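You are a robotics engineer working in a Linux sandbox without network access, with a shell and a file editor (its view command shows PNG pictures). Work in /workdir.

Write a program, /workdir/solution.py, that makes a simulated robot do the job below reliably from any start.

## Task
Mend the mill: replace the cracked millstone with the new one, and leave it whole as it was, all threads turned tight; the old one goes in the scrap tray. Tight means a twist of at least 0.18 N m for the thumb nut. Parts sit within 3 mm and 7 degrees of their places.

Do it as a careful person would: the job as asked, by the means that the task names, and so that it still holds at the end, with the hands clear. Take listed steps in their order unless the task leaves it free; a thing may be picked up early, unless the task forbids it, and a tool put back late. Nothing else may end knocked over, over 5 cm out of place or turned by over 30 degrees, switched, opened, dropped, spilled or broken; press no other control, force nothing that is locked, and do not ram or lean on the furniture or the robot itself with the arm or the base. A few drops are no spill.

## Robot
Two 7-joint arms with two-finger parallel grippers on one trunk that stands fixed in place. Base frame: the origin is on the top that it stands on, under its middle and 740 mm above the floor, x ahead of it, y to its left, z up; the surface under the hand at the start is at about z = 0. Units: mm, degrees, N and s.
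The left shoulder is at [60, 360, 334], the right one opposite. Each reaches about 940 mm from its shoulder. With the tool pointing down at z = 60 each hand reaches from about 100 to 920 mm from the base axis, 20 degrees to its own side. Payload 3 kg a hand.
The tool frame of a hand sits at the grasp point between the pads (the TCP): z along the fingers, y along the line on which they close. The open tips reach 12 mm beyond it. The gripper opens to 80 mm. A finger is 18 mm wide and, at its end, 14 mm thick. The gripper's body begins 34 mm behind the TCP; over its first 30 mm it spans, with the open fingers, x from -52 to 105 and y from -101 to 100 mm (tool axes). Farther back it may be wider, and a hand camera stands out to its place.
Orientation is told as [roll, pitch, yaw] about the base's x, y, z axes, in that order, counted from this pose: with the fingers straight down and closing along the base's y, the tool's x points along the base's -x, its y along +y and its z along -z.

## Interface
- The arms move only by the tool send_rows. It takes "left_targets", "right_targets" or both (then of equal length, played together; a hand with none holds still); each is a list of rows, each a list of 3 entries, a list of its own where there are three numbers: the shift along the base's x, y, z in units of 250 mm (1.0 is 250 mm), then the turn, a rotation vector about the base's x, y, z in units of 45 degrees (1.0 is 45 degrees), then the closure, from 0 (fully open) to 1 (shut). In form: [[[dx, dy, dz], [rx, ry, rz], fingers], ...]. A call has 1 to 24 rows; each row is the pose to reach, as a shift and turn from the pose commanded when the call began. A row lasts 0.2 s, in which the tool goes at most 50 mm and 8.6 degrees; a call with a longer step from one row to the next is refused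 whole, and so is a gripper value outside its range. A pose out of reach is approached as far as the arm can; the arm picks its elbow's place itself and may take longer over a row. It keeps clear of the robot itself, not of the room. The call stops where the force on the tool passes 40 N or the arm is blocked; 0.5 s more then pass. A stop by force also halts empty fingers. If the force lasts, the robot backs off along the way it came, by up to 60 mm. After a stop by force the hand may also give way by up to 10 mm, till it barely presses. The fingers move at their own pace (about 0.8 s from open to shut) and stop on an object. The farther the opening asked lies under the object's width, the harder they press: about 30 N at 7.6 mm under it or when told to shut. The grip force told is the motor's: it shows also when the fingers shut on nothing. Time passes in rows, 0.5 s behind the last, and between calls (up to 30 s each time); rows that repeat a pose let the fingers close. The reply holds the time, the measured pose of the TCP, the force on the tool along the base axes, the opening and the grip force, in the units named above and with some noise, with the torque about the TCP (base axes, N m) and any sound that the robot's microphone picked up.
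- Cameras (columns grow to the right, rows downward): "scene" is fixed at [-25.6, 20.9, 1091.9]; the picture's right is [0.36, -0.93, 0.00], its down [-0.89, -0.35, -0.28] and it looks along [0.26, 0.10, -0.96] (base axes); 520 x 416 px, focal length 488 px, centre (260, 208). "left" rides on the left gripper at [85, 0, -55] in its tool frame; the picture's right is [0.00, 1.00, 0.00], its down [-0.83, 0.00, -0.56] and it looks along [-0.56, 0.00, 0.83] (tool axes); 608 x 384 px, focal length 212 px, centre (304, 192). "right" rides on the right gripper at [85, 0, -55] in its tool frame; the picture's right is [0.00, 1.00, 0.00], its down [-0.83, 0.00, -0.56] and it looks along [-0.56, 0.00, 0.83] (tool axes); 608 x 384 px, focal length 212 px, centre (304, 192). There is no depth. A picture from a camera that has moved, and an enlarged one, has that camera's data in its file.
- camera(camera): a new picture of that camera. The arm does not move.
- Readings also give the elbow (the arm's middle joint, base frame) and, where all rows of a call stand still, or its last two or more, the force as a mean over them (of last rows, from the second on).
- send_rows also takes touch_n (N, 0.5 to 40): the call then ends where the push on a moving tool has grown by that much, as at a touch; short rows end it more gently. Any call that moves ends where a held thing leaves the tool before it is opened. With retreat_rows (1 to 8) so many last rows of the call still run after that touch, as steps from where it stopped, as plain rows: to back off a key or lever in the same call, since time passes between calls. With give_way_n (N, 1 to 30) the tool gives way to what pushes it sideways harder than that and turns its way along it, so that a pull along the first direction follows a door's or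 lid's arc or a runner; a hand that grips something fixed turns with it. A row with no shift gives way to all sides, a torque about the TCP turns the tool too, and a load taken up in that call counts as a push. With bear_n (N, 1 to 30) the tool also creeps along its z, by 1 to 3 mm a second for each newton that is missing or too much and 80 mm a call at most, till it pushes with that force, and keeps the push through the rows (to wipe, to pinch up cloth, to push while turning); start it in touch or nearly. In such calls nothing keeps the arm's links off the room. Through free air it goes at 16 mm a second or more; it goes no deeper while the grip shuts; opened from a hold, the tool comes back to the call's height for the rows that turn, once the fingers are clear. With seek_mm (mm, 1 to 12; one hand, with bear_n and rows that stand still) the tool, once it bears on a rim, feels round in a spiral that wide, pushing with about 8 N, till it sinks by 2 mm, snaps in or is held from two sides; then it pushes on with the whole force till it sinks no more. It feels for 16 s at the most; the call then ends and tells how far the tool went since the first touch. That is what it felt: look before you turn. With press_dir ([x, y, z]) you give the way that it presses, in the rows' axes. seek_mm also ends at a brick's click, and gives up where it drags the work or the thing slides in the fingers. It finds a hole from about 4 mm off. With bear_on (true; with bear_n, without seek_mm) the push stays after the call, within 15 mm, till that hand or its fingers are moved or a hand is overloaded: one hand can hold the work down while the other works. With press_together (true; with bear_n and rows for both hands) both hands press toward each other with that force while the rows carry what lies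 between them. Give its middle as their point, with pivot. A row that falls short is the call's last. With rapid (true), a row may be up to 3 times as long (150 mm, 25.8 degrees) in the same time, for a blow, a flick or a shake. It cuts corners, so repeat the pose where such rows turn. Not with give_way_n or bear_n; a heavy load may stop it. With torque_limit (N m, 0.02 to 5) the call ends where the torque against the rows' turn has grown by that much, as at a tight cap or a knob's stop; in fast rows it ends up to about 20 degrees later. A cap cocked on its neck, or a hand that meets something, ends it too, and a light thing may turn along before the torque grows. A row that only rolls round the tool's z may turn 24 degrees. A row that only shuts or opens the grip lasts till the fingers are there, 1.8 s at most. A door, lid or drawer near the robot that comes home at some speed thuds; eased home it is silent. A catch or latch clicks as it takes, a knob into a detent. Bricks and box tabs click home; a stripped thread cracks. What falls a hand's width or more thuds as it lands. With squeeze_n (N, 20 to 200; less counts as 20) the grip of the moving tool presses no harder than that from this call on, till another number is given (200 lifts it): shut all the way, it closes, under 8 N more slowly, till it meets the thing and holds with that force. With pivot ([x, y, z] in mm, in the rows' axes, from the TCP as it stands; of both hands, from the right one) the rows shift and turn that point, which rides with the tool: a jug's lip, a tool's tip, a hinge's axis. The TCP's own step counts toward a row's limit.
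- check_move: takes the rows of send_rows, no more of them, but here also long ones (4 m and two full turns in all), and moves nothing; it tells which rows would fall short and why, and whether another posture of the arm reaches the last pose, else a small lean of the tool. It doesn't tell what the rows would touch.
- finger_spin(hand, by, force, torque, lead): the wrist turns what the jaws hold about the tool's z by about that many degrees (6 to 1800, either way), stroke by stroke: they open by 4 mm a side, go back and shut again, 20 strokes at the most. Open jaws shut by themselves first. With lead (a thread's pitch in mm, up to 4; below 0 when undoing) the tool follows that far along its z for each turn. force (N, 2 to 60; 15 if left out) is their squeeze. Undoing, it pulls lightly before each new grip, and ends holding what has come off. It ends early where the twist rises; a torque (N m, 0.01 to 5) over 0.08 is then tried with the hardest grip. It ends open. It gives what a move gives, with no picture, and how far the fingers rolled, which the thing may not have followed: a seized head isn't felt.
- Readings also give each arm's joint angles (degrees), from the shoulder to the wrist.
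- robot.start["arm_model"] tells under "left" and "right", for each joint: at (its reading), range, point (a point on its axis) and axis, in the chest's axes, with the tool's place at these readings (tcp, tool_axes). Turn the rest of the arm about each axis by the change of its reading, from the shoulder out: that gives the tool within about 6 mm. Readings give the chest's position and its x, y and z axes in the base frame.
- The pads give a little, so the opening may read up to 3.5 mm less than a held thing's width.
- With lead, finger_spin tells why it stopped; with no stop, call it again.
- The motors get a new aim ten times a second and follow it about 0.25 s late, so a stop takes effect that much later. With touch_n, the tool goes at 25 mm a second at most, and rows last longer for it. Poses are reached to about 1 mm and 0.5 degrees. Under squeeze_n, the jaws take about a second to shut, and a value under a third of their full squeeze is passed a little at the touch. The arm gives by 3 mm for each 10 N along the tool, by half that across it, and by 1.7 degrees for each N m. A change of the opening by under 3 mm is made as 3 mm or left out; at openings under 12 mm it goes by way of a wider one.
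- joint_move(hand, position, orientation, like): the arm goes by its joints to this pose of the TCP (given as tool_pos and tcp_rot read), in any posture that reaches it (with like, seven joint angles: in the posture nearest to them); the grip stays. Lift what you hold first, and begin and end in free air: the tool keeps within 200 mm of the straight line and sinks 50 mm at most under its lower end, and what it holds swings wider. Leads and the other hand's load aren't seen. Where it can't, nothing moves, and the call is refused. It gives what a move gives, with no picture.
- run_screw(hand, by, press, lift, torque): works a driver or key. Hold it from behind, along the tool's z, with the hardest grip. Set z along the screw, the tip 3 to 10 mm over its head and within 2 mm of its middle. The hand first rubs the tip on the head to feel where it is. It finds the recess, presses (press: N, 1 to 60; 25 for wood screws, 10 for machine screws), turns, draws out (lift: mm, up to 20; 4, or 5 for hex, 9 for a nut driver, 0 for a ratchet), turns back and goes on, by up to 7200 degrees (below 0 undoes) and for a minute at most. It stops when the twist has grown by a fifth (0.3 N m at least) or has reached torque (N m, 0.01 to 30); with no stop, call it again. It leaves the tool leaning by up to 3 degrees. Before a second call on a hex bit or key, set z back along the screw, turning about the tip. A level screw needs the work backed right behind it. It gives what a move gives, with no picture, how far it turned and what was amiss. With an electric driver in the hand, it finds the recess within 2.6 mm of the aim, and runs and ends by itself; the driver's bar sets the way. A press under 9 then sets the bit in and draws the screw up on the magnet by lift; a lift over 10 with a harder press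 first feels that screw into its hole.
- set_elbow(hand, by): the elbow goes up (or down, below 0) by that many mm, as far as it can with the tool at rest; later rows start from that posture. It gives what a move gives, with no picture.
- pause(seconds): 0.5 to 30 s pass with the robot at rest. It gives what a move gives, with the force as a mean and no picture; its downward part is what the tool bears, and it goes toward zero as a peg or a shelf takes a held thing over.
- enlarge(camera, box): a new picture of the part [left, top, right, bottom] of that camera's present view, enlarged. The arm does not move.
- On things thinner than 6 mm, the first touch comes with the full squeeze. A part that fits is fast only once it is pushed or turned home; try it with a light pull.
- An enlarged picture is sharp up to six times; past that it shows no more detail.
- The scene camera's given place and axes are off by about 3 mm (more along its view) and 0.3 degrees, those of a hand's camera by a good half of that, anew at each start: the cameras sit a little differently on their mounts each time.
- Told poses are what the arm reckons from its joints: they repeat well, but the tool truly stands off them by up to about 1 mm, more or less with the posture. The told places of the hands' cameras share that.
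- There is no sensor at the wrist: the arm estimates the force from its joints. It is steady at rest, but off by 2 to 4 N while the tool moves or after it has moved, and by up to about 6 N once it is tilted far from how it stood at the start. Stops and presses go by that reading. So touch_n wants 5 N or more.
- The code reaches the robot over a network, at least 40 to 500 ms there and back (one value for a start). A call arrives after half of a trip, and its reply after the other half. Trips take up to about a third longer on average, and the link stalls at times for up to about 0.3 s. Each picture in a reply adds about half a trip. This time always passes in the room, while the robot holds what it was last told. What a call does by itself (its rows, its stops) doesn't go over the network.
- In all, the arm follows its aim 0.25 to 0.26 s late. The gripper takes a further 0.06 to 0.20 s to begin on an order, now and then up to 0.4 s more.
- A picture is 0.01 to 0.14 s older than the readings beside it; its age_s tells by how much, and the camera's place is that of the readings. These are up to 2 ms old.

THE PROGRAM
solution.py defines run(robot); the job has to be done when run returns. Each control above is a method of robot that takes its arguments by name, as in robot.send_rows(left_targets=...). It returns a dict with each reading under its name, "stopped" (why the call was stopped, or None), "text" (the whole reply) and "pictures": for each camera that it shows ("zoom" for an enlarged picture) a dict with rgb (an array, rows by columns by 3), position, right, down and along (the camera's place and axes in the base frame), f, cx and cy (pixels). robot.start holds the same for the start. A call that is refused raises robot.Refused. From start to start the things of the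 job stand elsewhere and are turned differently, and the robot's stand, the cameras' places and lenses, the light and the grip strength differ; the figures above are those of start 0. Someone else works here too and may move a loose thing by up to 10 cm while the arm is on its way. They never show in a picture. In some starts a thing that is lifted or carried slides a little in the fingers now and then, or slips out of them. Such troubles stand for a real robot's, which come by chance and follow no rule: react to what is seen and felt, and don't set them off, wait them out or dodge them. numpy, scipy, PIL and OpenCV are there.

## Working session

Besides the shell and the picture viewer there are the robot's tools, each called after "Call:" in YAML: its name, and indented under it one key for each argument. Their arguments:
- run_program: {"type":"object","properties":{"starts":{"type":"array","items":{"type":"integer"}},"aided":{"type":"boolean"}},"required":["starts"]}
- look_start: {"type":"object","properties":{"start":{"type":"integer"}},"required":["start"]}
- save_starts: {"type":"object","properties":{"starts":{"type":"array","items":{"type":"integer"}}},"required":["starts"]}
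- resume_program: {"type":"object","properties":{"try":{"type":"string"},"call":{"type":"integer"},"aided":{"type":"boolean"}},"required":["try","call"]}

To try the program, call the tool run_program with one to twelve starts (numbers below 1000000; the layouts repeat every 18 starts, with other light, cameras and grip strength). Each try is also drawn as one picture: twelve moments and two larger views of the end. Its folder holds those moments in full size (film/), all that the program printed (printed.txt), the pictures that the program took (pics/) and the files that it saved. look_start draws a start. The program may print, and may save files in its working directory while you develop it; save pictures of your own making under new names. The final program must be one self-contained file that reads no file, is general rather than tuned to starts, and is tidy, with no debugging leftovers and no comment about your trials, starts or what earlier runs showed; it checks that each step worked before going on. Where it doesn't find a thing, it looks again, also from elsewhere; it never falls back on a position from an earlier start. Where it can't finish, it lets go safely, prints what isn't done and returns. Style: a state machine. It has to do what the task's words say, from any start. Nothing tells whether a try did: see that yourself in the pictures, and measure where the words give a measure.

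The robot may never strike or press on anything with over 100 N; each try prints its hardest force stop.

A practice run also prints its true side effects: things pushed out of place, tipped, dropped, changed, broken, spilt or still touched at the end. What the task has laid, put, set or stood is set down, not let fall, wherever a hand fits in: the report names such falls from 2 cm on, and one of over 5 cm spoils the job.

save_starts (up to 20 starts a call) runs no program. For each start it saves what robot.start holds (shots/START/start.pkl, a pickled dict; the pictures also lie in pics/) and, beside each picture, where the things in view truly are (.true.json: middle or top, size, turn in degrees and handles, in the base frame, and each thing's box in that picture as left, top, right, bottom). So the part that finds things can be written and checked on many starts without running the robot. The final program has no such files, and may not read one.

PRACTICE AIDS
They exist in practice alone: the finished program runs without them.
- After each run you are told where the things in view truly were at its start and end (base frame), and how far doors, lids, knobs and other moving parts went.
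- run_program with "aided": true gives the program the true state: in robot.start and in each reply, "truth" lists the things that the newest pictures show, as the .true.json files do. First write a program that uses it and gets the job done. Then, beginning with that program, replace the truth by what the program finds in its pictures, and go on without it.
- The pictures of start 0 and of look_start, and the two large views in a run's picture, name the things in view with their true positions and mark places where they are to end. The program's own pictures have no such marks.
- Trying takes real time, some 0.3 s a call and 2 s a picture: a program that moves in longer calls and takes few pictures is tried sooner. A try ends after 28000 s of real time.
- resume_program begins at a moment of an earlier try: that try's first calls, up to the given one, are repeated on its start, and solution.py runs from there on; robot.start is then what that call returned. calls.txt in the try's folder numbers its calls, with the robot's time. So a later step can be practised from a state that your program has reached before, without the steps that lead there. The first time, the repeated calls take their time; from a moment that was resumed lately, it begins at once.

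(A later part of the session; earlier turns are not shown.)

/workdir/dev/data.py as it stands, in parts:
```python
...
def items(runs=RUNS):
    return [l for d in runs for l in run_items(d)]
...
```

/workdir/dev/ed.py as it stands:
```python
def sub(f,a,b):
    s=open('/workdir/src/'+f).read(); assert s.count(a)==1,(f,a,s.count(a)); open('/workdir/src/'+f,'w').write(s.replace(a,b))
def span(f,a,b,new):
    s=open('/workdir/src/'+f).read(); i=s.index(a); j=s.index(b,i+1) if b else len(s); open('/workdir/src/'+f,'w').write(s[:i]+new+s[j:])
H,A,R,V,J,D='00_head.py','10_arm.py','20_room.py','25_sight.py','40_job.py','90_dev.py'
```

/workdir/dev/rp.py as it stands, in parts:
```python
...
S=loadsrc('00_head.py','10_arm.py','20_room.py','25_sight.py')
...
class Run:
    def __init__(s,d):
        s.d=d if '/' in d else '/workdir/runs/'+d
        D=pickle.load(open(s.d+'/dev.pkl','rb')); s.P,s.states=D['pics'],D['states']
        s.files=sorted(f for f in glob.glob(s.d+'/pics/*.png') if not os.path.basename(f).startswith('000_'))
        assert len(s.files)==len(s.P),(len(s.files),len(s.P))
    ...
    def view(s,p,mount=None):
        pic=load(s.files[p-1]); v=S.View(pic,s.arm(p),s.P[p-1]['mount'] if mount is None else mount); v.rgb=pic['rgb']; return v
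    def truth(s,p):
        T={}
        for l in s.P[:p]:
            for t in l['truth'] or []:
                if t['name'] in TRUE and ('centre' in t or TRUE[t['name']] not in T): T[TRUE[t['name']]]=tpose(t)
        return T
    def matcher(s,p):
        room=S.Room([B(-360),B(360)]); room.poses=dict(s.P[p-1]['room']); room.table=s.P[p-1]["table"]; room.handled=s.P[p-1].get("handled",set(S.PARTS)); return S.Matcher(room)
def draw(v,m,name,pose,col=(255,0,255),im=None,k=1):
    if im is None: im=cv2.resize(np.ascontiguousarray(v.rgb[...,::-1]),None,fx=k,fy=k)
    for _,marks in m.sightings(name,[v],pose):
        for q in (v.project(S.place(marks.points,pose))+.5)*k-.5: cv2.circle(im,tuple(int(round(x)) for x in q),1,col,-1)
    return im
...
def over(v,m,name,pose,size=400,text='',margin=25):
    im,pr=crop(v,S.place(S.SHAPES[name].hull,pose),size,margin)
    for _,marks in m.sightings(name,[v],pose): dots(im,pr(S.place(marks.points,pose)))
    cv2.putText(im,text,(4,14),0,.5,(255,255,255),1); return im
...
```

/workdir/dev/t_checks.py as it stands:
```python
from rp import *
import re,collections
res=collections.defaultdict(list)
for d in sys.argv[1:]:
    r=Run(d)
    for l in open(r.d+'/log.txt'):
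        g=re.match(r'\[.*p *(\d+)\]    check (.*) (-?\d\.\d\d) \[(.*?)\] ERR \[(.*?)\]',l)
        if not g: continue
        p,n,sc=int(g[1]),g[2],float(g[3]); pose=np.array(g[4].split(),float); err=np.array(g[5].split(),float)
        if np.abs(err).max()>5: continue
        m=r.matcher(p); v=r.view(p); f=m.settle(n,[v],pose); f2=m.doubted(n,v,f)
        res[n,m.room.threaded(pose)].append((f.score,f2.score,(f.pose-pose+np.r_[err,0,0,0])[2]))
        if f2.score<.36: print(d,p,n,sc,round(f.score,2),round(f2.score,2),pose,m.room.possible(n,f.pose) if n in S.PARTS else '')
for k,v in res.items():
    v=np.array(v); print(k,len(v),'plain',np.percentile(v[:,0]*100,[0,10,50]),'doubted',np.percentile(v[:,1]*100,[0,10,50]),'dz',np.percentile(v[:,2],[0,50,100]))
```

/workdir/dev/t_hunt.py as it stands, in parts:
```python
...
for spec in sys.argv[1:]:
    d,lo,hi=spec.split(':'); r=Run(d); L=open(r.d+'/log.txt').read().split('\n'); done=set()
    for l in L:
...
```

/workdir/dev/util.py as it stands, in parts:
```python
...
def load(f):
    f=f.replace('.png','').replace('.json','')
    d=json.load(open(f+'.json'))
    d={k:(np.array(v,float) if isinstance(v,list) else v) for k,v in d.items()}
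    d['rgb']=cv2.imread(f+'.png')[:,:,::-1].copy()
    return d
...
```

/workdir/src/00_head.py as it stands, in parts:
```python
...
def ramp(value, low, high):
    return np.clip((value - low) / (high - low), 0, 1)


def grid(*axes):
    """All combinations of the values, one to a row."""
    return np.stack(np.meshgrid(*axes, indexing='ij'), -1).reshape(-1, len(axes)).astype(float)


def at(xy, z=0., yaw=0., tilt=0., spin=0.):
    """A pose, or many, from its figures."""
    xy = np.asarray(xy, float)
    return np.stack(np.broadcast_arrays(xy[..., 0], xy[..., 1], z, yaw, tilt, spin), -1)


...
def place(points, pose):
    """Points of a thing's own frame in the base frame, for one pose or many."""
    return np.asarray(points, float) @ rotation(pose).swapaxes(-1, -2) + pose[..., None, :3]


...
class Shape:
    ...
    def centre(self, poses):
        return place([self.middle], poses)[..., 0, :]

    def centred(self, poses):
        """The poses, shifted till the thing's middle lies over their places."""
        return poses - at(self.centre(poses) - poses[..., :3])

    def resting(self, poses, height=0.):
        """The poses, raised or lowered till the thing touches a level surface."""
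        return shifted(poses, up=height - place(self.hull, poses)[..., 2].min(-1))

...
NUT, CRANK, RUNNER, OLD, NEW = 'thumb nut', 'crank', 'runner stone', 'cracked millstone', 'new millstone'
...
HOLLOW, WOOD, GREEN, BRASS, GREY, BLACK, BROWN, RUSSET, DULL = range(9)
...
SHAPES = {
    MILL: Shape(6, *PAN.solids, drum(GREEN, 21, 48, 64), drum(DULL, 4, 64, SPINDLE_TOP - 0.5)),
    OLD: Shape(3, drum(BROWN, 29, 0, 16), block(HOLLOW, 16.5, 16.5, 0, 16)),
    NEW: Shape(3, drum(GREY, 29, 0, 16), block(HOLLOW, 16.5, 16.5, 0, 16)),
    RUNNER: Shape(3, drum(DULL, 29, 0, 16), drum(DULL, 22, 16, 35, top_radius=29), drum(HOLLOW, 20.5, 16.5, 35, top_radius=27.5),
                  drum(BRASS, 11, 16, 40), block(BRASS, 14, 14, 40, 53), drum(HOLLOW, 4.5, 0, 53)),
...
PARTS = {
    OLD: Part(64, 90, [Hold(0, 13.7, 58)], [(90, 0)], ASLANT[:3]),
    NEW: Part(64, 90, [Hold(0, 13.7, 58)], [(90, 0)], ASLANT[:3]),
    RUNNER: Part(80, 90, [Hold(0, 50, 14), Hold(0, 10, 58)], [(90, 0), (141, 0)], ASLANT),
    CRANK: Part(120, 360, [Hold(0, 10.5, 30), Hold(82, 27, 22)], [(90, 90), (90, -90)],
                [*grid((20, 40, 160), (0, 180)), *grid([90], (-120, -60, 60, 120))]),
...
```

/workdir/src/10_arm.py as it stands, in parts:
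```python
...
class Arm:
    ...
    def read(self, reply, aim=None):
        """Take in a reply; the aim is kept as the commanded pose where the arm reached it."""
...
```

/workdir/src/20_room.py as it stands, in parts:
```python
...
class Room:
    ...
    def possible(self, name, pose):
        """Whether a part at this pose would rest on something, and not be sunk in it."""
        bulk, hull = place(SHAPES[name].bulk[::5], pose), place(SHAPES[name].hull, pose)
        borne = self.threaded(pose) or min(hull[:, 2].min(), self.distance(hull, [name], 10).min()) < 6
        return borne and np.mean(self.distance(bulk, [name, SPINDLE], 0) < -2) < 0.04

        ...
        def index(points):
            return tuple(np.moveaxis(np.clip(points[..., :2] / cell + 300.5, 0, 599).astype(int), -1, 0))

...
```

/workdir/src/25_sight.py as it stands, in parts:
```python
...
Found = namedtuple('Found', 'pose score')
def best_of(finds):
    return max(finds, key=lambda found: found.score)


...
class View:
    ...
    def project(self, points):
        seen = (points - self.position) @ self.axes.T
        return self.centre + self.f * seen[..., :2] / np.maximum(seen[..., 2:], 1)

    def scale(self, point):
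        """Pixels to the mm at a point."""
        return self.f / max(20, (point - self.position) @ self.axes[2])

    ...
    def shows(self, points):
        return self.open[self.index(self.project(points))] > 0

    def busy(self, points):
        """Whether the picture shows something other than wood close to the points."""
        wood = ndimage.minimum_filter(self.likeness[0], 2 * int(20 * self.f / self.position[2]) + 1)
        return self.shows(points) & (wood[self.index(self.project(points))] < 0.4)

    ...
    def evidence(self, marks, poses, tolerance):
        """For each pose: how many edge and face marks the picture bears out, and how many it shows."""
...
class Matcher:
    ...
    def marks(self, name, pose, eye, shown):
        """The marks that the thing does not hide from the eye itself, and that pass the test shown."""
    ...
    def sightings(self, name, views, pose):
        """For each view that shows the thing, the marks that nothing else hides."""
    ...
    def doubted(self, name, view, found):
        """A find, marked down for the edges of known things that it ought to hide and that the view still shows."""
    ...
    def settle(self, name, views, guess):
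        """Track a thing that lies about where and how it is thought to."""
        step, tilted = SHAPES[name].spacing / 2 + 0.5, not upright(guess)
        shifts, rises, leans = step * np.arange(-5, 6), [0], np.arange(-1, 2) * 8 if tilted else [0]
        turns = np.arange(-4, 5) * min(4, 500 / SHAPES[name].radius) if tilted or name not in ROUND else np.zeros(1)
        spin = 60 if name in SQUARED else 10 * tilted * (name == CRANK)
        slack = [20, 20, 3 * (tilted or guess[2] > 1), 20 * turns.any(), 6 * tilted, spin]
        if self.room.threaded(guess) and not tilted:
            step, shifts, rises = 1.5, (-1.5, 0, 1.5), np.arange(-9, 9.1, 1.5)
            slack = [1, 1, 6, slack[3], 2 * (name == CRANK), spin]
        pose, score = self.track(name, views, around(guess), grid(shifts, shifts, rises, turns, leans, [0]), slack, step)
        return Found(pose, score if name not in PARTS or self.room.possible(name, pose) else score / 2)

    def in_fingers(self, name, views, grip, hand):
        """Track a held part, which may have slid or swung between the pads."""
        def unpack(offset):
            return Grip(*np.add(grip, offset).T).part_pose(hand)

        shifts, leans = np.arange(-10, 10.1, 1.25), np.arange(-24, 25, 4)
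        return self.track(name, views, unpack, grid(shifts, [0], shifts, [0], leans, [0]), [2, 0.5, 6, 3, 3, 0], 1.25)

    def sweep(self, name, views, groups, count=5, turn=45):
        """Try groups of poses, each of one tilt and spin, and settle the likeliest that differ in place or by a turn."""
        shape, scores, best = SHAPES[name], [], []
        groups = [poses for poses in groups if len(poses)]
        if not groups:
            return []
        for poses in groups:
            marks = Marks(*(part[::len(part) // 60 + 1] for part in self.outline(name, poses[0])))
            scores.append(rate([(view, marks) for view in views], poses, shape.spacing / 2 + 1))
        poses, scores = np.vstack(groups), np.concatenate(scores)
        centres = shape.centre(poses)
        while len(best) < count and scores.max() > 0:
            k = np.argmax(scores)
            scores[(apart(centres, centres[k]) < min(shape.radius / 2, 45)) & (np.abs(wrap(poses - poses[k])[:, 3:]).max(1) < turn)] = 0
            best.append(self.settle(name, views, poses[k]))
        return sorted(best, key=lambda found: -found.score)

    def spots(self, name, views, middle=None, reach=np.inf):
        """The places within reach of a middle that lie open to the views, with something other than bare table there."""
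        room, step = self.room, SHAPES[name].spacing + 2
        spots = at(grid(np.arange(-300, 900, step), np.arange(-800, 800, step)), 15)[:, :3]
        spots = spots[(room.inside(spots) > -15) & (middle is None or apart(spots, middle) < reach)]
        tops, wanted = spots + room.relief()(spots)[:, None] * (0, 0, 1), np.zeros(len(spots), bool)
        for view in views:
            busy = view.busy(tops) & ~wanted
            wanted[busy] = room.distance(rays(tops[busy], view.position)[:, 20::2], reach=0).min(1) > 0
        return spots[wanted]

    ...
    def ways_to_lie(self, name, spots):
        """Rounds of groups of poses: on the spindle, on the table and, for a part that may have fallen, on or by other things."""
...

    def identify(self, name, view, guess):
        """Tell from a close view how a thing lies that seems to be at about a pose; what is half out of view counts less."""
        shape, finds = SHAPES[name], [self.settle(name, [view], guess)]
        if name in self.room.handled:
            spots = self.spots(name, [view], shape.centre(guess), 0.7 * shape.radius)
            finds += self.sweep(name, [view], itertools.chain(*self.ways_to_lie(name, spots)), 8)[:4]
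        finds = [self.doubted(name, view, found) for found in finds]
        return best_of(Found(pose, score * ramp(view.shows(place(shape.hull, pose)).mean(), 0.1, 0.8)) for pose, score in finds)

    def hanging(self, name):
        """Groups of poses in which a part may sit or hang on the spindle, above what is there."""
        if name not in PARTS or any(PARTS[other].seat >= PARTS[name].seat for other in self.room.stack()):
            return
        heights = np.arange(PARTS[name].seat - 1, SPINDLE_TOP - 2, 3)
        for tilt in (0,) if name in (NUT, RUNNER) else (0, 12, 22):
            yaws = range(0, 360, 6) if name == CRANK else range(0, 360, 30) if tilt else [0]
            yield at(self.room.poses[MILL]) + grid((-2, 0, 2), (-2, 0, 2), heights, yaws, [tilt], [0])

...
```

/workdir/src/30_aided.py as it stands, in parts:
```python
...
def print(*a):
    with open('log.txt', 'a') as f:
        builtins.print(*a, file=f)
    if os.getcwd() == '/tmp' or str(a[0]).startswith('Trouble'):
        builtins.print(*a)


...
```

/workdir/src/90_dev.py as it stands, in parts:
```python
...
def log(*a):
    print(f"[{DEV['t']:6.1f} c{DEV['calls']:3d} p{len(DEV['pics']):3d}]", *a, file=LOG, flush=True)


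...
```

View /workdir/m.png

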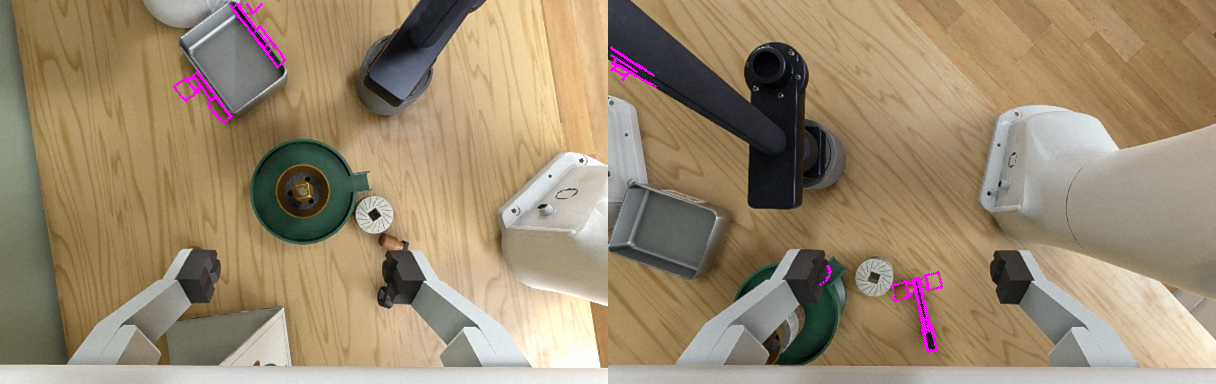

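```bash
cd /workdir/dev; cat > t_col.py <<'E'
from rp import *
import re,collections
res=collections.defaultdict(list)
for d in sys.argv[1:]:
    try: r=Run(d)
    except Exception as e: continue
    k=0
    for l in open(r.d+'/log.txt'):
        g=re.match(r'\[.*p *(\d+)\]    check (.*) (-?\d\.\d\d) \[(.*?)\] ERR \[(.*?)\]',l)
        if not g: continue
        p,n,sc=int(g[1]),g[2],float(g[3]); pose=np.array(g[4].split(),float); err=np.array(g[5].split(),float)
        if n not in (S.CRANK,S.RUNNER,S.NUT) or sc<.25: continue
        good=np.abs(err).max()<5; bad=np.abs(err[:2]).max()>90
        if not good and not bad: continue
        m=r.matcher(p); v=r.view(p)
        for _,mk in m.sightings(n,[v],pose):
            sp=v.index(v.project(S.place(mk.faces,pose))); like=v.likeness[(mk.colours-S.WOOD,*sp)]
            for c in set(mk.colours):
                if (mk.colours==c).sum()>4: res[n,bool(good),int(c)].append(like[mk.colours==c].mean())
for k,v in sorted(res.items()): print(k,len(v),np.percentile(np.array(v)*100,[0,5,25,50,75,95,100]))
E
time python t_col.py $(ls ../runs | grep -E '^02[45]')
```

```text
('crank', False, 5) 25 [  0.    0.   13.2  37.5  55.6  90.8 100. ]
('crank', False, 7) 15 [ 0.   0.   0.   0.   4.1 24.5 35.7]
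('crank', True, 5) 104 [  0.   67.3  92.6  96.1  98.1  99.7 100. ]
('crank', True, 7) 99 [  0.   74.5  94.1  99.  100.  100.  100. ]
('runner stone', True, 3) 119 [ 0.  15.9 47.8 55.7 63.1 74.3 84.2]
('runner stone', True, 8) 121 [  0.1  88.5  97.   99.2 100.  100.  100. ]
('thumb nut', False, 3) 27 [ 0.   0.   0.   0.   0.   1.5 18.4]
('thumb nut', True, 3) 105 [  0.   26.9  71.5  90.   97.2  99.9 100. ]
real	0m15.579s
user	0m14.267s
sys	0m0.288s
```

```bash
cd /workdir/dev; sed -i 's/if n not in (S.CRANK,S.RUNNER,S.NUT) or sc<.25: continue/if sc<.25: continue/; s/if (mk.colours==c).sum()>4: res\(.*\)$/if (mk.colours==c).sum()>4: res\1; (good and like[mk.colours==c].mean()<.25) and print(d,p,n,c,sc,round(float(like[mk.colours==c].mean()),2),(mk.colours==c).sum(),pose)/' t_col.py; time python t_col.py $(ls ../runs | grep -E '^02[145]')
```

```text
024_start56 29 runner stone 3 0.58 0.19 31 [296.5  10.7  -0.  -57.6  -0.    1.7]
024_start56 33 runner stone 3 0.58 0.18 31 [296.    9.9  -0.  301.9  -0.   -0.1]
025_start61 55 cracked millstone 6 0.6 0.0 48 [264.3 170.2  -0.   -0.   -0.  -46.3]
025_start61 81 runner stone 8 0.61 0.07 50 [129.9 132.2  -0.  -14.2   0.   -1.5]
025_start61 215 thumb nut 3 0.29 0.0 21 [733.8 -16.3  -0.   -0.   -0.   -0. ]
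025_start63 31 runner stone 3 0.27 0.0 18 [413.2   7.9  61.5 -81.9   0.   25.5]
025_start64 52 cracked millstone 6 0.69 0.16 25 [ 325.9   99.    62.3 -135.    -0.     0.1]
025_start64 55 cracked millstone 6 0.63 0.0 17 [359.1 -28.5  -0.   -0.   -0.  -14.8]
025_start64 56 cracked millstone 6 0.67 0.0 18 [359.3 -28.   -0.   -0.   -0.  -13.3]
025_start64 57 cracked millstone 6 0.65 0.0 7 [359.6 -28.4  -0.   -0.   -0.  -11.7]
025_start64 227 crank 5 0.62 0.0 80 [398.5 -88.6  -0.  233.3  -0.    0. ]
025_start64 229 crank 5 0.53 0.02 21 [398.9 -88.1  -0.  232.7   0.    0. ]
025_start64 229 crank 7 0.53 0.2 5 [398.9 -88.1  -0.  232.7   0.    0. ]
025_start64 309 thumb nut 3 0.25 0.21 23 [407.9 -21.6   7.1 152.4 106.2  -0. ]
025_start68 66 runner stone 8 0.72 0.09 55 [490.3  43.4   0.    0.   -0.    7.8]
025_start68 66 runner stone 3 0.72 0.0 32 [490.3  43.4   0.    0.   -0.    7.8]
025_start68 95 runner stone 8 0.69 0.01 60 [489.9  42.9   0.    0.    0.    9.7]
025_start68 95 runner stone 3 0.69 0.0 32 [489.9  42.9   0.    0.    0.    9.7]
025_start69 50 runner stone 3 0.69 0.0 7 [465.4  80.7  -0.  243.8   0.   -0.1]
025_start69 56 cracked millstone 6 0.45 0.02 12 [109.6 187.   -0.    0.   -0.    3.8]
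025_start69 78 new millstone 4 0.52 0.0 53 [460.5 -13.7  -0.   -0.    0.   -2.6]
025_start69 91 runner stone 8 0.65 0.02 81 [155.   79.4   0.   -0.    0.  -87.5]
025_start69 91 runner stone 3 0.65 0.0 29 [155.   79.4   0.   -0.    0.  -87.5]
025_start69 92 runner stone 8 0.69 0.0 81 [154.5  79.3  -0.   -0.    0.  -85.5]
025_start69 92 runner stone 3 0.69 0.0 31 [154.5  79.3  -0.   -0.    0.  -85.5]
025_start69 99 crank 5 0.56 0.0 16 [356.3  32.1  -0.  214.1   0.    0. ]
025_start69 101 crank 5 0.45 0.0 33 [355.6  31.9  -0.  214.3   0.    0. ]
025_start69 101 crank 7 0.45 0.0 23 [355.6  31.9  -0.  214.3   0.    0. ]
025_start69 102 crank 5 0.36 0.03 48 [355.3  31.6  -0.  214.2   0.    0. ]
('cracked millstone', True, 6) 153 [  0.   51.4  93.5  98.5 100.  100.  100. ]
('crank', False, 5) 25 [  0.    0.   13.2  37.5  55.6  90.8 100. ]
('crank', False, 7) 15 [ 0.   0.   0.   0.   4.1 24.5 35.7]
('crank', True, 5) 175 [  0.   74.6  93.2  96.5  98.3  99.7 100. ]
('crank', True, 7) 170 [  0.   73.8  94.6  99.5 100.  100.  100. ]
('new millstone', False, 4) 16 [12.  13.3 30.1 39.8 67.4 97.9 98.7]
('new millstone', True, 4) 154 [  0.   57.9  78.1  87.   96.4 100.  100. ]
('runner stone', False, 3) 3 [0. 0. 0. 0. 0. 0. 0.]
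('runner stone', False, 8) 85 [ 97.8 100.  100.  100.  100.  100.  100. ]
('runner stone', True, 3) 185 [ 0.  29.2 49.3 56.5 63.5 76.7 84.2]
('runner stone', True, 8) 187 [  0.1  89.6  96.5  99.  100.  100.  100. ]
('scrap tray', True, 8) 94 [ 51.5  71.1  92.  100.  100.  100.  100. ]
('thumb nut', False, 3) 34 [ 0.   0.   0.   0.   1.  12.7 46. ]
('thumb nut', True, 3) 166 [  0.   26.8  68.3  90.   97.  100.  100. ]
real	0m30.096s
user	0m28.380s
sys	0m0.544s
```

```bash
cd /workdir; PYTHONPATH=dev python - <<'E'
from ed import *
sub(V,"""        return Found(pose, score if name not in PARTS or self.room.possible(name, pose) else score / 2)
""","""        unlikely = name in PARTS and not self.room.possible(name, pose) or name == CRANK and self.knobless(views, pose)
        return Found(pose, score / 2 if unlikely else score)

    def knobless(self, views, pose):
        \"\"\"Whether a crank at this pose lacks the colour of its knob; its bar alone is like any straight edge.\"\"\"
        russet = [share for view, marks in self.sightings(CRANK, views, pose) for share in
                  view.likeness[RUSSET - WOOD][view.index(view.project(place(marks.faces[marks.colours == RUSSET], pose)))]]
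        return sum(russet) < 0.25 * len(russet) - 1
""")
sub(V,"spots = at(grid(np.arange(-300, 900, step)","spots = at(grid(np.arange(-60, 900, step)")
E
sed -i "s/s.files=sorted(f for f in glob.glob(s.d+'\/pics\/\*.png') if not os.path.basename(f).startswith('000_'))/s.files=sorted((f for f in glob.glob(s.d+'\/pics\/*.png') if not os.path.basename(f).startswith('000_')),key=lambda f:int(os.path.basename(f).split('_')[0]))/" dev/rp.py; grep -n "s.files=" dev/rp.py
cd dev; cat layouts.py | head -30; python - <<'E'
import json,glob,collections,numpy as np
lo=collections.defaultdict(list)
for f in glob.glob('/workdir/shots/*/pics/*scene.true.json'):
    T=json.load(open(f)); T=T if isinstance(T,list) else T.get('things',T)
    for t in T:
        c=t.get('centre',t.get('top'))
        if c: lo[t['name']].append(c[:2])
for k,v in lo.items(): print(k,len(v),np.min(v,0),np.max(v,0))
E
```

```text
27:        s.files=sorted((f for f in glob.glob(s.d+'/pics/*.png') if not os.path.basename(f).startswith('000_')),key=lambda f:int(os.path.basename(f).split('_')[0]))
import json,pickle,glob,numpy as np
def layout(s):
    T={}
    for f in sorted(glob.glob(f'/workdir/shots/{s}/pics/*.true.json')):
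        for t in json.load(open(f))['things']:
            if 'centre' in t or t['name'] not in T: T[t['name']]=t
    for f in glob.glob(f'/workdir/runs/012_start{s}/log.pkl'):
        tr=pickle.load(open(f,'rb'))[1]
        for t in (tr.values() if isinstance(tr,dict) else tr):
            if 'centre' in t or t['name'] not in T: T[t['name']]=t
    return T
if __name__=='__main__':
    for s in range(18):
        T=layout(s); print(s,len(T),[(k,T[k].get('centre',T[k].get('top')),T[k]['yaw']) for k in ('scrap tray',) if k in T])
new millstone 18 [158.  50.] [453. 411.]
runner stone 18 [210.  -7.] [360. 200.]
mill crank 18 [192. -39.] [360. 161.]
thumb nut 18 [210.  -7.] [360. 200.]
cracked millstone 18 [210.  -7.] [360. 200.]
scrap tray 18 [ 101. -248.] [437. -70.]
leaflet 18 [440.  25.] [726. 583.]
poppy seed mill 6 [248.   0.] [348. 200.]
```

```bash
cd /workdir/dev; (timeout 560 python t_hunt.py 025_start65:22:34 025_start68:20:40 > /tmp/h1.txt 2>&1 &) ; timeout 560 python t_checks.py 024_start27 024_start38 024_start41 024_start47 024_start48 024_start51 024_start54 024_start56 024_start57 2>&1 | tail -30; sleep 20; cat /tmp/h1.txt
```

```text
024_start51 24 new millstone 0.36 0.35 0.35 [217.8 187.7  -0.    0.   -0.    1.5] True
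024_start51 26 new millstone 0.35 0.35 0.35 [217.9 187.7  -0.    0.   -0.    1.4] True
024_start54 53 thumb nut 0.35 0.34 0.34 [443.9 -48.1   0.  287.9  -0.    0. ] True
('scrap tray', np.False_) 30 plain [49.8 59.6 63.5] doubted [49.8 57.2 61.4] dz [-0. -0.  0.]
('new millstone', np.False_) 34 plain [35.  48.9 62.1] doubted [35.  48.9 62.1] dz [-0. -0.  0.]
('thumb nut', np.True_) 19 plain [41.8 44.  52.9] doubted [39.1 42.6 51.5] dz [-0.9  0.1  1.4]
('thumb nut', np.False_) 27 plain [34.5 42.5 51.1] doubted [34.5 42.5 51.1] dz [-0.  0.  0.]
('crank', np.True_) 20 plain [53.9 55.  58. ] doubted [47.7 51.6 54.9] dz [0.9 1.2 1.7]
('crank', np.False_) 36 plain [45.2 48.2 55. ] doubted [45.2 48.2 55. ] dz [-0. -0.  0.]
('runner stone', np.True_) 18 plain [63.5 63.5 65.7] doubted [53.2 53.8 55.6] dz [-0.7  0.1  0.4]
('runner stone', np.False_) 52 plain [57.4 59.4 66. ] doubted [57.  59.4 66. ] dz [-0.5 -0.5 -0.5]
('cracked millstone', np.True_) 13 plain [62.9 63.7 66.9] doubted [62.9 63.7 66.9] dz [-1.7 -1.  -0.1]
('cracked millstone', np.False_) 23 plain [58.6 63.6 66.1] doubted [58.6 63.6 66.1] dz [-3.9 -2.  -1.5]
('new millstone', np.True_) 9 plain [57.1 57.6 62.1] doubted [57.1 57.6 62.1] dz [-1.4 -0.8 -0.1]
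start65 24 crank WHOLE vis 0 tt90 0.12 0.06 0.06 | 0.17 0.12 0.11 | 0.45 0.19 0.16 15s
start65 29 crank WHOLE vis 1 tt90 0.12 0.11 0.10 | *0.17 *0.17 *0.13 | *0.43 0.16 0.13 12s
    31 old 0.51 new 0.30 err 591 tilt 0/90 0s
start65 34 runner WHOLE vis 1 tt0 0.09 | *0.55 *0.45 *0.36 | *0.54 0.36 0.32 9s
    20 old 0.13 new 0.24 err 26 tilt 0/140 2s
    21 old 0.32 new 0.14 err 29 tilt 70/140 2s
start68 22 crank WHOLE vis 0 tt140 0.07 0.05 0.04 | 0.15 0.11 0.08 | 0.43 0.32 0.28 8s
    23 old 0.40 new 0.38 err 375 tilt 0/140 1s
```

```bash
cd /workdir/dev; cat > /tmp/v.py <<'E'
import sys; sys.path.insert(0,'/workdir/dev')
from rp import *
import re
n=S.CRANK; ims=[]
for d,p in (('025_start65',24),('025_start68',22)):
    r=Run(d)
    m=r.matcher(p); v=r.view(p); im=None
    for k,groups in enumerate(m.ways_to_lie(n,m.spots(n,[v]))):
        for f in m.sweep(n,[v],groups,6,360)[:3]:
            if f.score>.27:
                print(p,k,round(f.score,2),f.pose, m.doubted(n,v,f).score); im=draw(v,m,n,f.pose,im=im)
    if im is not None: ims.append(im)
ims.append(np.ascontiguousarray(r.view(23).rgb[...,::-1])); print(r.truth(23)[n])
ims.append(np.ascontiguousarray(r.view(21).rgb[...,::-1]))
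cv2.imwrite('/workdir/m.png',np.vstack([np.hstack(ims[i:i+2]) for i in range(0,len(ims),2)]))
E
time python /tmp/v.py; cat /tmp/h1.txt | tail -n +9
```

```text
24 2 0.45 [  80.3 -186.7   33.3  164.    76.2   86.6] 0.27217388776846485
22 2 0.43 [ -71.1 -243.5   13.8  337.3   83.1  -90.4] 0.4265287618281591
22 2 0.32 [253.9  52.1  41.5 250.3  87.   90.1] 0.2185085632623862
22 2 0.28 [252.7  65.   40.9 244.5  87.5  89.9] 0.21924851756879293
[152.9 -42.9  -8.   29.  140.    0. ]
    24 old 0.13 new 0.42 err 393 tilt 0/140 1s
    25 old 0.37 new 0.51 err 399 tilt 0/140 1s
start68 30 crank WHOLE vis 1 tt140  | 0.22 0.11 0.10 | *0.35 0.13 0.13 9s
    35 old 0.25 new 0.26 err 9 tilt 159/140 2s
    36 old 0.19 new 0.26 err 9 tilt 158/140 2s
real	0m24.464s
user	0m23.286s
sys	0m1.117s
```

View /workdir/m.png

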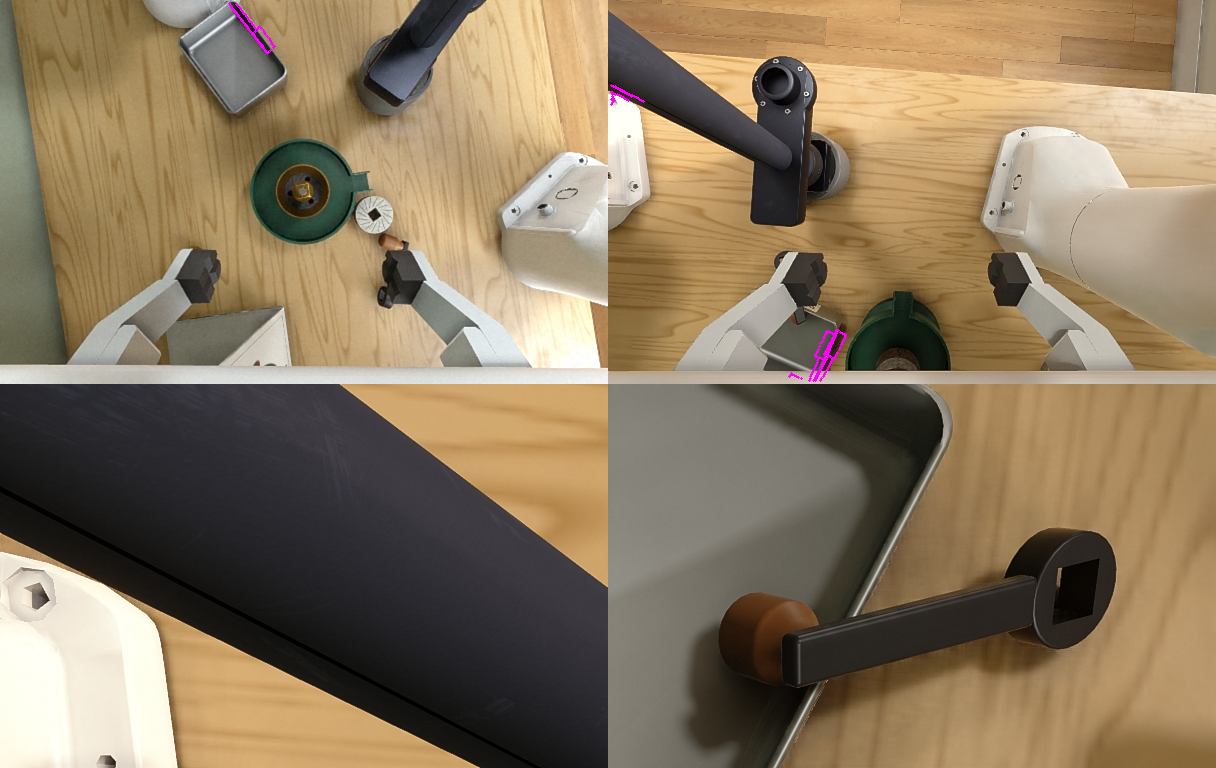

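```bash
cd /workdir; PYTHONPATH=dev python - <<'E'
from ed import *
s=open('src/25_sight.py').read()
a=s.index("        unlikely = name in PARTS"); b=s.index("    def in_fingers")
s=s[:a]+'''        return Found(pose, score if name not in PARTS or self.room.possible(name, pose) else score / 2)

    def vetted(self, name, views, found):
        """A find, marked down where much of a part is out of view, or where a crank shows no knob."""
        pose, score = found
        if name in PARTS:
            score *= ramp(np.any([view.shows(place(SHAPES[name].hull, pose)) for view in views], 0).mean(), 0.1, 0.8)
        if name == CRANK:
            russet = [share for view, marks in self.sightings(name, views, pose)
                      for share in view.like(RUSSET, place(marks.faces[marks.colours == RUSSET], pose))]
            score *= 1 if sum(russet) > 0.25 * len(russet) + 1 else 0.4
        return Found(pose, score)

'''+s[b:]
s=s.replace("best.append(self.settle(name, views, poses[k]))","best.append(self.vetted(name, views, self.settle(name, views, poses[k])))")
a=s.index("    def identify"); b=s.index("    def hanging")
s=s[:a]+'''    def identify(self, name, view, guess):
        """Tell from a close view how a thing lies that seems to be at about a pose."""
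        shape, finds = SHAPES[name], [self.vetted(name, [view], self.settle(name, [view], guess))]
        if name in self.room.handled:
            spots = self.spots(name, [view], shape.centre(guess), 0.7 * shape.radius)
            finds += self.sweep(name, [view], itertools.chain(*self.ways_to_lie(name, spots)), 8)[:4]
        return best_of(self.doubted(name, view, found) for found in finds)

'''+s[b:]
s=s.replace('''    def busy(self, points):''','''    def like(self, colours, points):
        """How much the picture is of these colours at the points."""
        return self.likeness[(colours - WOOD, *self.index(self.project(points)))]

    def busy(self, points):''')
open('src/25_sight.py','w').write(s)
E
cd dev; (timeout 560 python t_hunt.py 025_start65:22:34 025_start68:20:40 > /tmp/h1.txt 2>&1 &) ; timeout 400 python t_hunt.py 025_start44:10:60 025_start64:10:50 ; cat /tmp/h1.txt
```

```text
start44 11 thumb  WHOLE vis 1 tt90  | *0.38 *0.35 0.19 | 0.25 0.24 0.23 7s
    12 old 0.12 new 0.38 err 1 tilt 88/90 1s
    13 old 0.12 new 0.42 err 1 tilt 87/90 1s
    14 old 0.14 new 0.41 err 1 tilt 88/90 1s
    15 old 0.15 new 0.39 err 1 tilt 87/90 1s
    16 old 0.13 new 0.38 err 2 tilt 87/90 1s
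    17 old 0.15 new 0.40 err 1 tilt 88/90 1s
start44 21 thumb  WHOLE vis 0 tt90 0.14 | 0.28 0.26 0.23 | 0.24 0.12 0.12 8s
start44 25 thumb  WHOLE vis 1 tt90  | *0.36 *0.24 0.22 | 0.22 0.22 0.15 6s
    26 old 0.14 new 0.28 err 8 tilt 86/90 1s
    27 old 0.14 new 0.24 err 8 tilt 87/90 1s
    28 old 0.15 new 0.30 err 8 tilt 87/90 1s
    29 old 0.18 new 0.28 err 1 tilt 82/90 1s
    30 old 0.17 new 0.25 err 8 tilt 87/90 1s
    31 old 0.19 new 0.28 err 1 tilt 81/90 1s
start44 33 thumb  WHOLE vis 0 tt90  | 0.22 0.21 0.16 | 0.20 0.19 0.11 5s
start44 40 thumb  WHOLE vis 0 tt90  | 0.21 0.20 0.20 | 0.18 0.11 0.08 5s
start44 41 thumb  WHOLE vis 0 tt90  | 0.16 0.14 0.14 | 0.25 0.19 0.19 5s
start44 47 thumb  WHOLE vis 0 tt90  | 0.14 0.10 0.06 | 0.19 0.14 0.11 5s
start64 11 thumb  WHOLE vis 1 tt90 0.00 | *0.31 0.19 0.19 | 0.24 0.14 0.13 5s
    12 old 0.12 new 0.24 err 2 tilt 77/90 1s
    13 old 0.19 new 0.27 err 3 tilt 78/90 1s
    14 old 0.15 new 0.28 err 2 tilt 78/90 1s
    15 old 0.12 new 0.27 err 1 tilt 78/90 1s
    16 old 0.15 new 0.29 err 2 tilt 78/90 1s
    17 old 0.18 new 0.27 err 2 tilt 78/90 1s
    18 old 0.15 new 0.26 err 1 tilt 78/90 1s
start64 19 thumb  WHOLE vis 1 tt90 0.13 | *0.27 0.25 0.23 | 0.21 0.18 0.10 8s
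    26 old 0.29 new 0.28 err 4 tilt 75/90 1s
start64 29 thumb  WHOLE vis 0 tt90  | 0.19 0.18 0.18 | 0.13 0.12 0.12 3s
start64 30 thumb  WHOLE vis 0 tt90  | 0.21 0.19 0.18 | 0.22 0.13 0.13 6s
    32 old 0.28 new 0.28 err 49 tilt 114/90 1s
start64 33 thumb  WHOLE vis 0 tt90  | 0.22 0.19 0.18 | 0.24 0.22 0.22 5s
start64 39 thumb  WHOLE vis 1 tt90 -0.02 | *0.28 *0.26 0.20 | 0.19 0.16 0.14 5s
    40 old 0.19 new 0.57 err 2 tilt 91/90 1s
    41 old 0.20 new 0.58 err 2 tilt 90/90 1s
    42 old 0.16 new 0.57 err 1 tilt 90/90 1s
    43 old 0.25 new 0.31 err 131 tilt 56/90 1s
    44 old 0.54 new 0.55 err 1 tilt 90/90 1s
start64 47 crank WHOLE vis 1 tt14 0.02 0.02 0.01 | 0.07 0.06 0.04 | *0.57 0.13 0.10 16s
    48 old 0.47 new 0.47 err 9 tilt 0/14 2s
start65 24 crank WHOLE vis 0 tt90 0.12 0.05 0.05 | 0.04 0.02 0.02 | 0.15 0.12 0.11 16s
start65 29 crank WHOLE vis 1 tt90 0.03 0.02 0.01 | *0.14 *0.13 *0.10 | *0.43 0.08 0.05 11s
start65 34 runner WHOLE vis 1 tt0 0.09 | *0.55 *0.45 *0.36 | *0.54 0.36 0.32 10s
    20 old 0.13 new 0.24 err 26 tilt 0/140 2s
    21 old 0.32 new 0.07 err 35 tilt 27/140 3s
start68 22 crank WHOLE vis 0 tt140 0.03 0.03 0.01 | 0.07 0.06 0.06 | 0.19 0.19 0.12 8s
start68 30 crank WHOLE vis 1 tt140  | 0.08 0.04 0.04 | *0.35 0.11 0.10 9s
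    35 old 0.25 new 0.26 err 9 tilt 159/140 2s
    36 old 0.19 new 0.26 err 9 tilt 158/140 2s
start68 38 crank WHOLE vis 1 tt140 0.04 0.03 0.03 | 0.30 0.12 0.10 | 0.13 0.11 0.09 14s
```

```bash
cd /workdir/dev; cat > /tmp/v.py <<'E'
import sys; sys.path.insert(0,'/workdir/dev')
from rp import *
import re
n=S.NUT; ims=[]
for d,p in (('025_start64',13),('025_start64',26),('025_start44',13),('025_start44',26),('025_start64',32),('025_start64',43)):
    r=Run(d); m=r.matcher(p); v=r.view(p)
    l=[l for l in open(r.d+'/log.txt') if re.match(rf'\[.*p *{p}\]    check',l)][0]
    pose=np.array(re.findall(r'\[([^\]c]*)\]',l)[0].split(),float); f=m.identify(n,v,pose)
    s=m.sightings(n,[v],f.pose); e=s[0][0].evidence(s[0][1],f.pose[None],.5)[:,0]
    print(d,p,f.pose,round(f.score,2),e,v.scale(f.pose[:3]))
    ims.append(over(v,m,n,f.pose,400,f'{f.score:.2f}',60))
cv2.imwrite('/workdir/m.png',np.vstack([np.hstack(ims[i:i+3]) for i in range(0,len(ims),3)]))
E
time python /tmp/v.py
```

```text
025_start64 13 [395.  147.1  14.8 127.7  78.2   0. ] 0.27 [ 62.9 123.   33.5  51. ] 3.8792928693120534
025_start64 26 [382.8 148.3  10.2  32.6  75.5   0. ] 0.28 [39.4 94.  28.6 54. ] 3.8056530718682273
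025_start44 13 [575.3 193.2  15.4 110.6  86.9   0. ] 0.42 [ 73.2 139.   66.7  74. ] 3.8529738536915015
025_start44 26 [566.6 221.3  11.1 289.3  86.3   0. ] 0.28 [ 54.4 122.   25.6  65. ] 3.831472017256968
025_start64 32 [350.1 186.7  20.8 238.5 114.1  -0. ] 0.28 [36.9 45.   0.  22. ] 3.9449317310465415
025_start64 43 [413.4  26.2   9.7  11.8  55.7  -0. ] 0.31 [45.3 77.  16.5 39. ] 3.786509092038486
real	0m7.167s
user	0m7.122s
sys	0m0.280s
```

View /workdir/m.png

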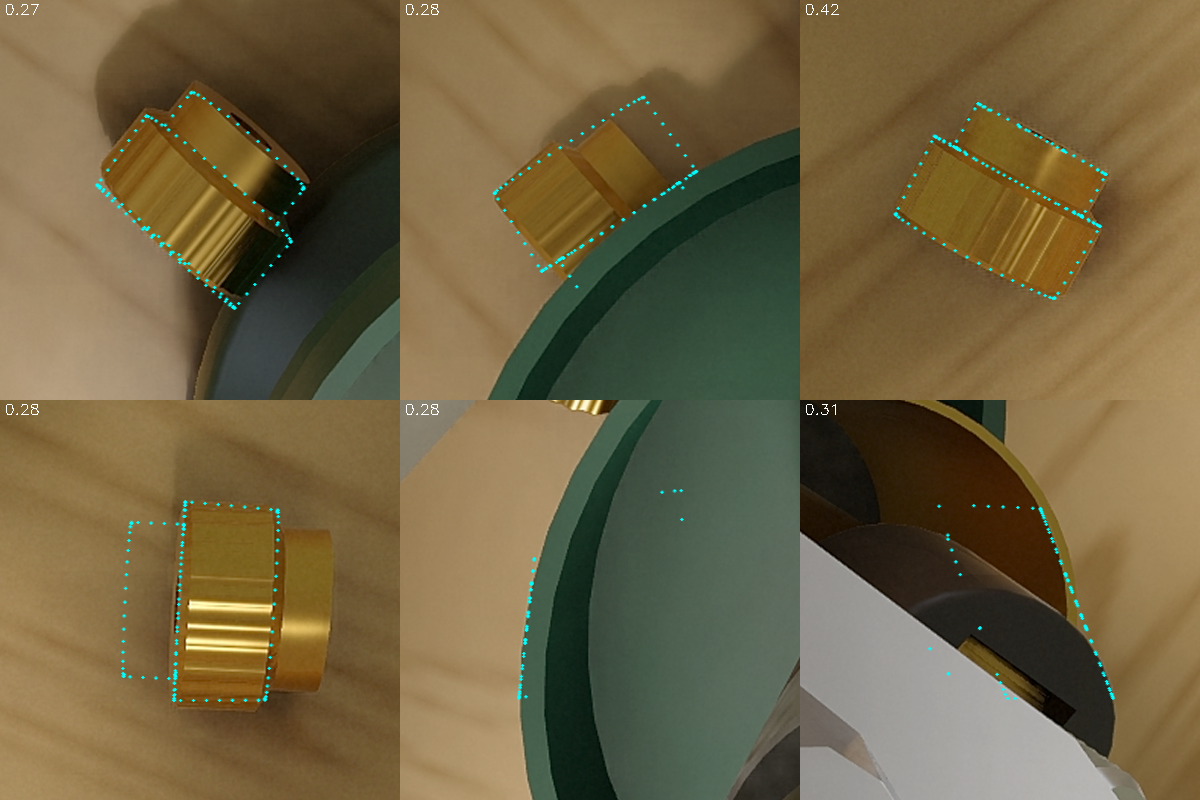

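```bash
cd /workdir/dev; cat > /tmp/v.py <<'E'
import sys; sys.path.insert(0,'/workdir/dev')
from rp import *
import re
n=S.NUT; ims=[]; sh=S.SHAPES[n]
for d,p in (('025_start64',13),('025_start64',26),('025_start44',13),('025_start44',26),('025_start44',27),('025_start44',29)):
    r=Run(d); m=r.matcher(p); v=r.view(p)
    for l in r.P[:p][::-1]:
        t=[t for t in l['truth'] or [] if t['name']=='thumb nut' and 'centre' in t]
        if t: c=np.array(t[0]['centre'],float); break
    fs=[]
    for yaw in range(0,360,15):
        g=sh.resting(sh.centred(S.at(c[:2],0,yaw,90,0)))
        fs.append(m.settle(n,[v],g))
    fs.sort(key=lambda f:-f.score); f=fs[0]
    s=m.sightings(n,[v],f.pose); e=s[0][0].evidence(s[0][1],f.pose[None],.5)[:,0]
    print(d,p,c,f.pose,[round(float(f.score),2) for f in fs[:6]],e)
    ims.append(over(v,m,n,f.pose,400,f'{f.score:.2f}',60))
cv2.imwrite('/workdir/m.png',np.vstack([np.hstack(ims[i:i+3]) for i in range(0,len(ims),3)]))
E
time python /tmp/v.py
```

```text
025_start64 13 [388. 154.  15.] [396.2 147.5  17.8 124.7  80.3   0. ] [0.36, 0.32, 0.32, 0.32, 0.26, 0.24] [ 67.3 122.   30.3  50. ]
025_start64 26 [388. 154.  15.] [395.5 145.9  15.2 130.4  87.4  -0. ] [0.32, 0.29, 0.28, 0.27, 0.26, 0.26] [36.6 82.  20.1 38. ]
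025_start44 13 [571. 204.  15.] [574.5 193.2  17.9 112.   83.2  -0. ] [0.47, 0.42, 0.42, 0.42, 0.28, 0.28] [ 85.3 122.   42.6  51. ]
025_start44 26 [571. 204.  15.] [575.7 192.9  14.8 109.1  93.9  -0. ] [0.43, 0.43, 0.42, 0.42, 0.33, 0.28] [ 73.  110.   40.4  51. ]
025_start44 27 [571. 204.  15.] [574.9 192.7  18.1 108.7  96.5  -0. ] [0.44, 0.43, 0.43, 0.42, 0.33, 0.3] [ 87.  151.   72.3  75. ]
025_start44 29 [571. 204.  15.] [574.8 192.7  18.  108.5  96.2  -0. ] [0.41, 0.41, 0.41, 0.4, 0.33, 0.23] [ 81.6 144.   74.4  78. ]
real	0m14.996s
user	0m14.197s
sys	0m1.227s
```

```bash
cd /workdir/dev; cat > /tmp/v.py <<'E'
import sys; sys.path.insert(0,'/workdir/dev')
from rp import *
import re,itertools
n=S.NUT; ims=[]; sh=S.SHAPES[n]
for d,p in (('025_start64',13),('025_start64',12),('025_start64',26),('025_start44',13),('025_start44',26),('025_start44',27),('025_start44',29),('025_start44',30)):
    r=Run(d); m=r.matcher(p); v=r.view(p)
    l=[l for l in open(r.d+'/log.txt') if re.match(rf'\[.*p *{p}\]    check',l)][0]
    pose=np.array(re.findall(r'\[([^\]c]*)\]',l)[0].split(),float)
    spots=m.spots(n,[v],sh.centre(pose),.7*sh.radius); out=[]
    for count,turn in ((8,45),(24,45),(24,25)):
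        t=time.time(); f=m.sweep(n,[v],itertools.chain(*m.ways_to_lie(n,spots)),count,turn)[0]; out.append(f'{f.score:.2f} ({time.time()-t:.0f}s)')
    f=m.sweep(n,[v],itertools.chain(*m.ways_to_lie(n,spots)),8)[0]
    t=time.time(); c=sh.centre(f.pose)
    g=S.best_of(m.settle(n,[v],sh.resting(sh.centred(S.at(c,0,f.pose[3]+k,90,0)))) for k in range(0,360,45))
    print(d,p,len(spots),out,f'{g.score:.2f} {time.time()-t:.0f}s',g.pose)
E
time python /tmp/v.py
```

```text
025_start64 13 32 ['0.33 (1s)', '0.33 (2s)', '0.33 (2s)'] 0.33 1s [395.6 146.1  14.1 130.2  82.9  -0. ]
025_start64 12 32 ['0.30 (1s)', '0.30 (2s)', '0.32 (2s)'] 0.35 1s [396.7 146.7  17.1 129.1  83.5  -0. ]
025_start64 26 26 ['0.27 (1s)', '0.27 (2s)', '0.27 (2s)'] 0.26 1s [382.5 145.3  12.2  39.2  79.    0. ]
025_start44 13 32 ['0.42 (1s)', '0.42 (2s)', '0.48 (2s)'] 0.42 1s [575.1 193.1  15.9 110.8  86.7   0. ]
025_start44 26 32 ['0.28 (1s)', '0.28 (2s)', '0.43 (2s)'] 0.42 1s [575.7 192.9  14.7 469.   94.2  -0. ]
025_start44 27 31 ['0.24 (1s)', '0.27 (2s)', '0.43 (2s)'] 0.43 1s [575.6 192.9  15.1 469.1  94.2  -0. ]
025_start44 29 32 ['0.28 (1s)', '0.28 (2s)', '0.41 (2s)'] 0.40 1s [575.3 192.9  16.3 108.8  94.5  -0. ]
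025_start44 30 29 ['0.25 (1s)', '0.27 (2s)', '0.43 (2s)'] 0.41 1s [575.5 192.9  15.4 468.8  94.2  -0. ]
real	0m51.192s
user	0m50.414s
sys	0m1.696s
```

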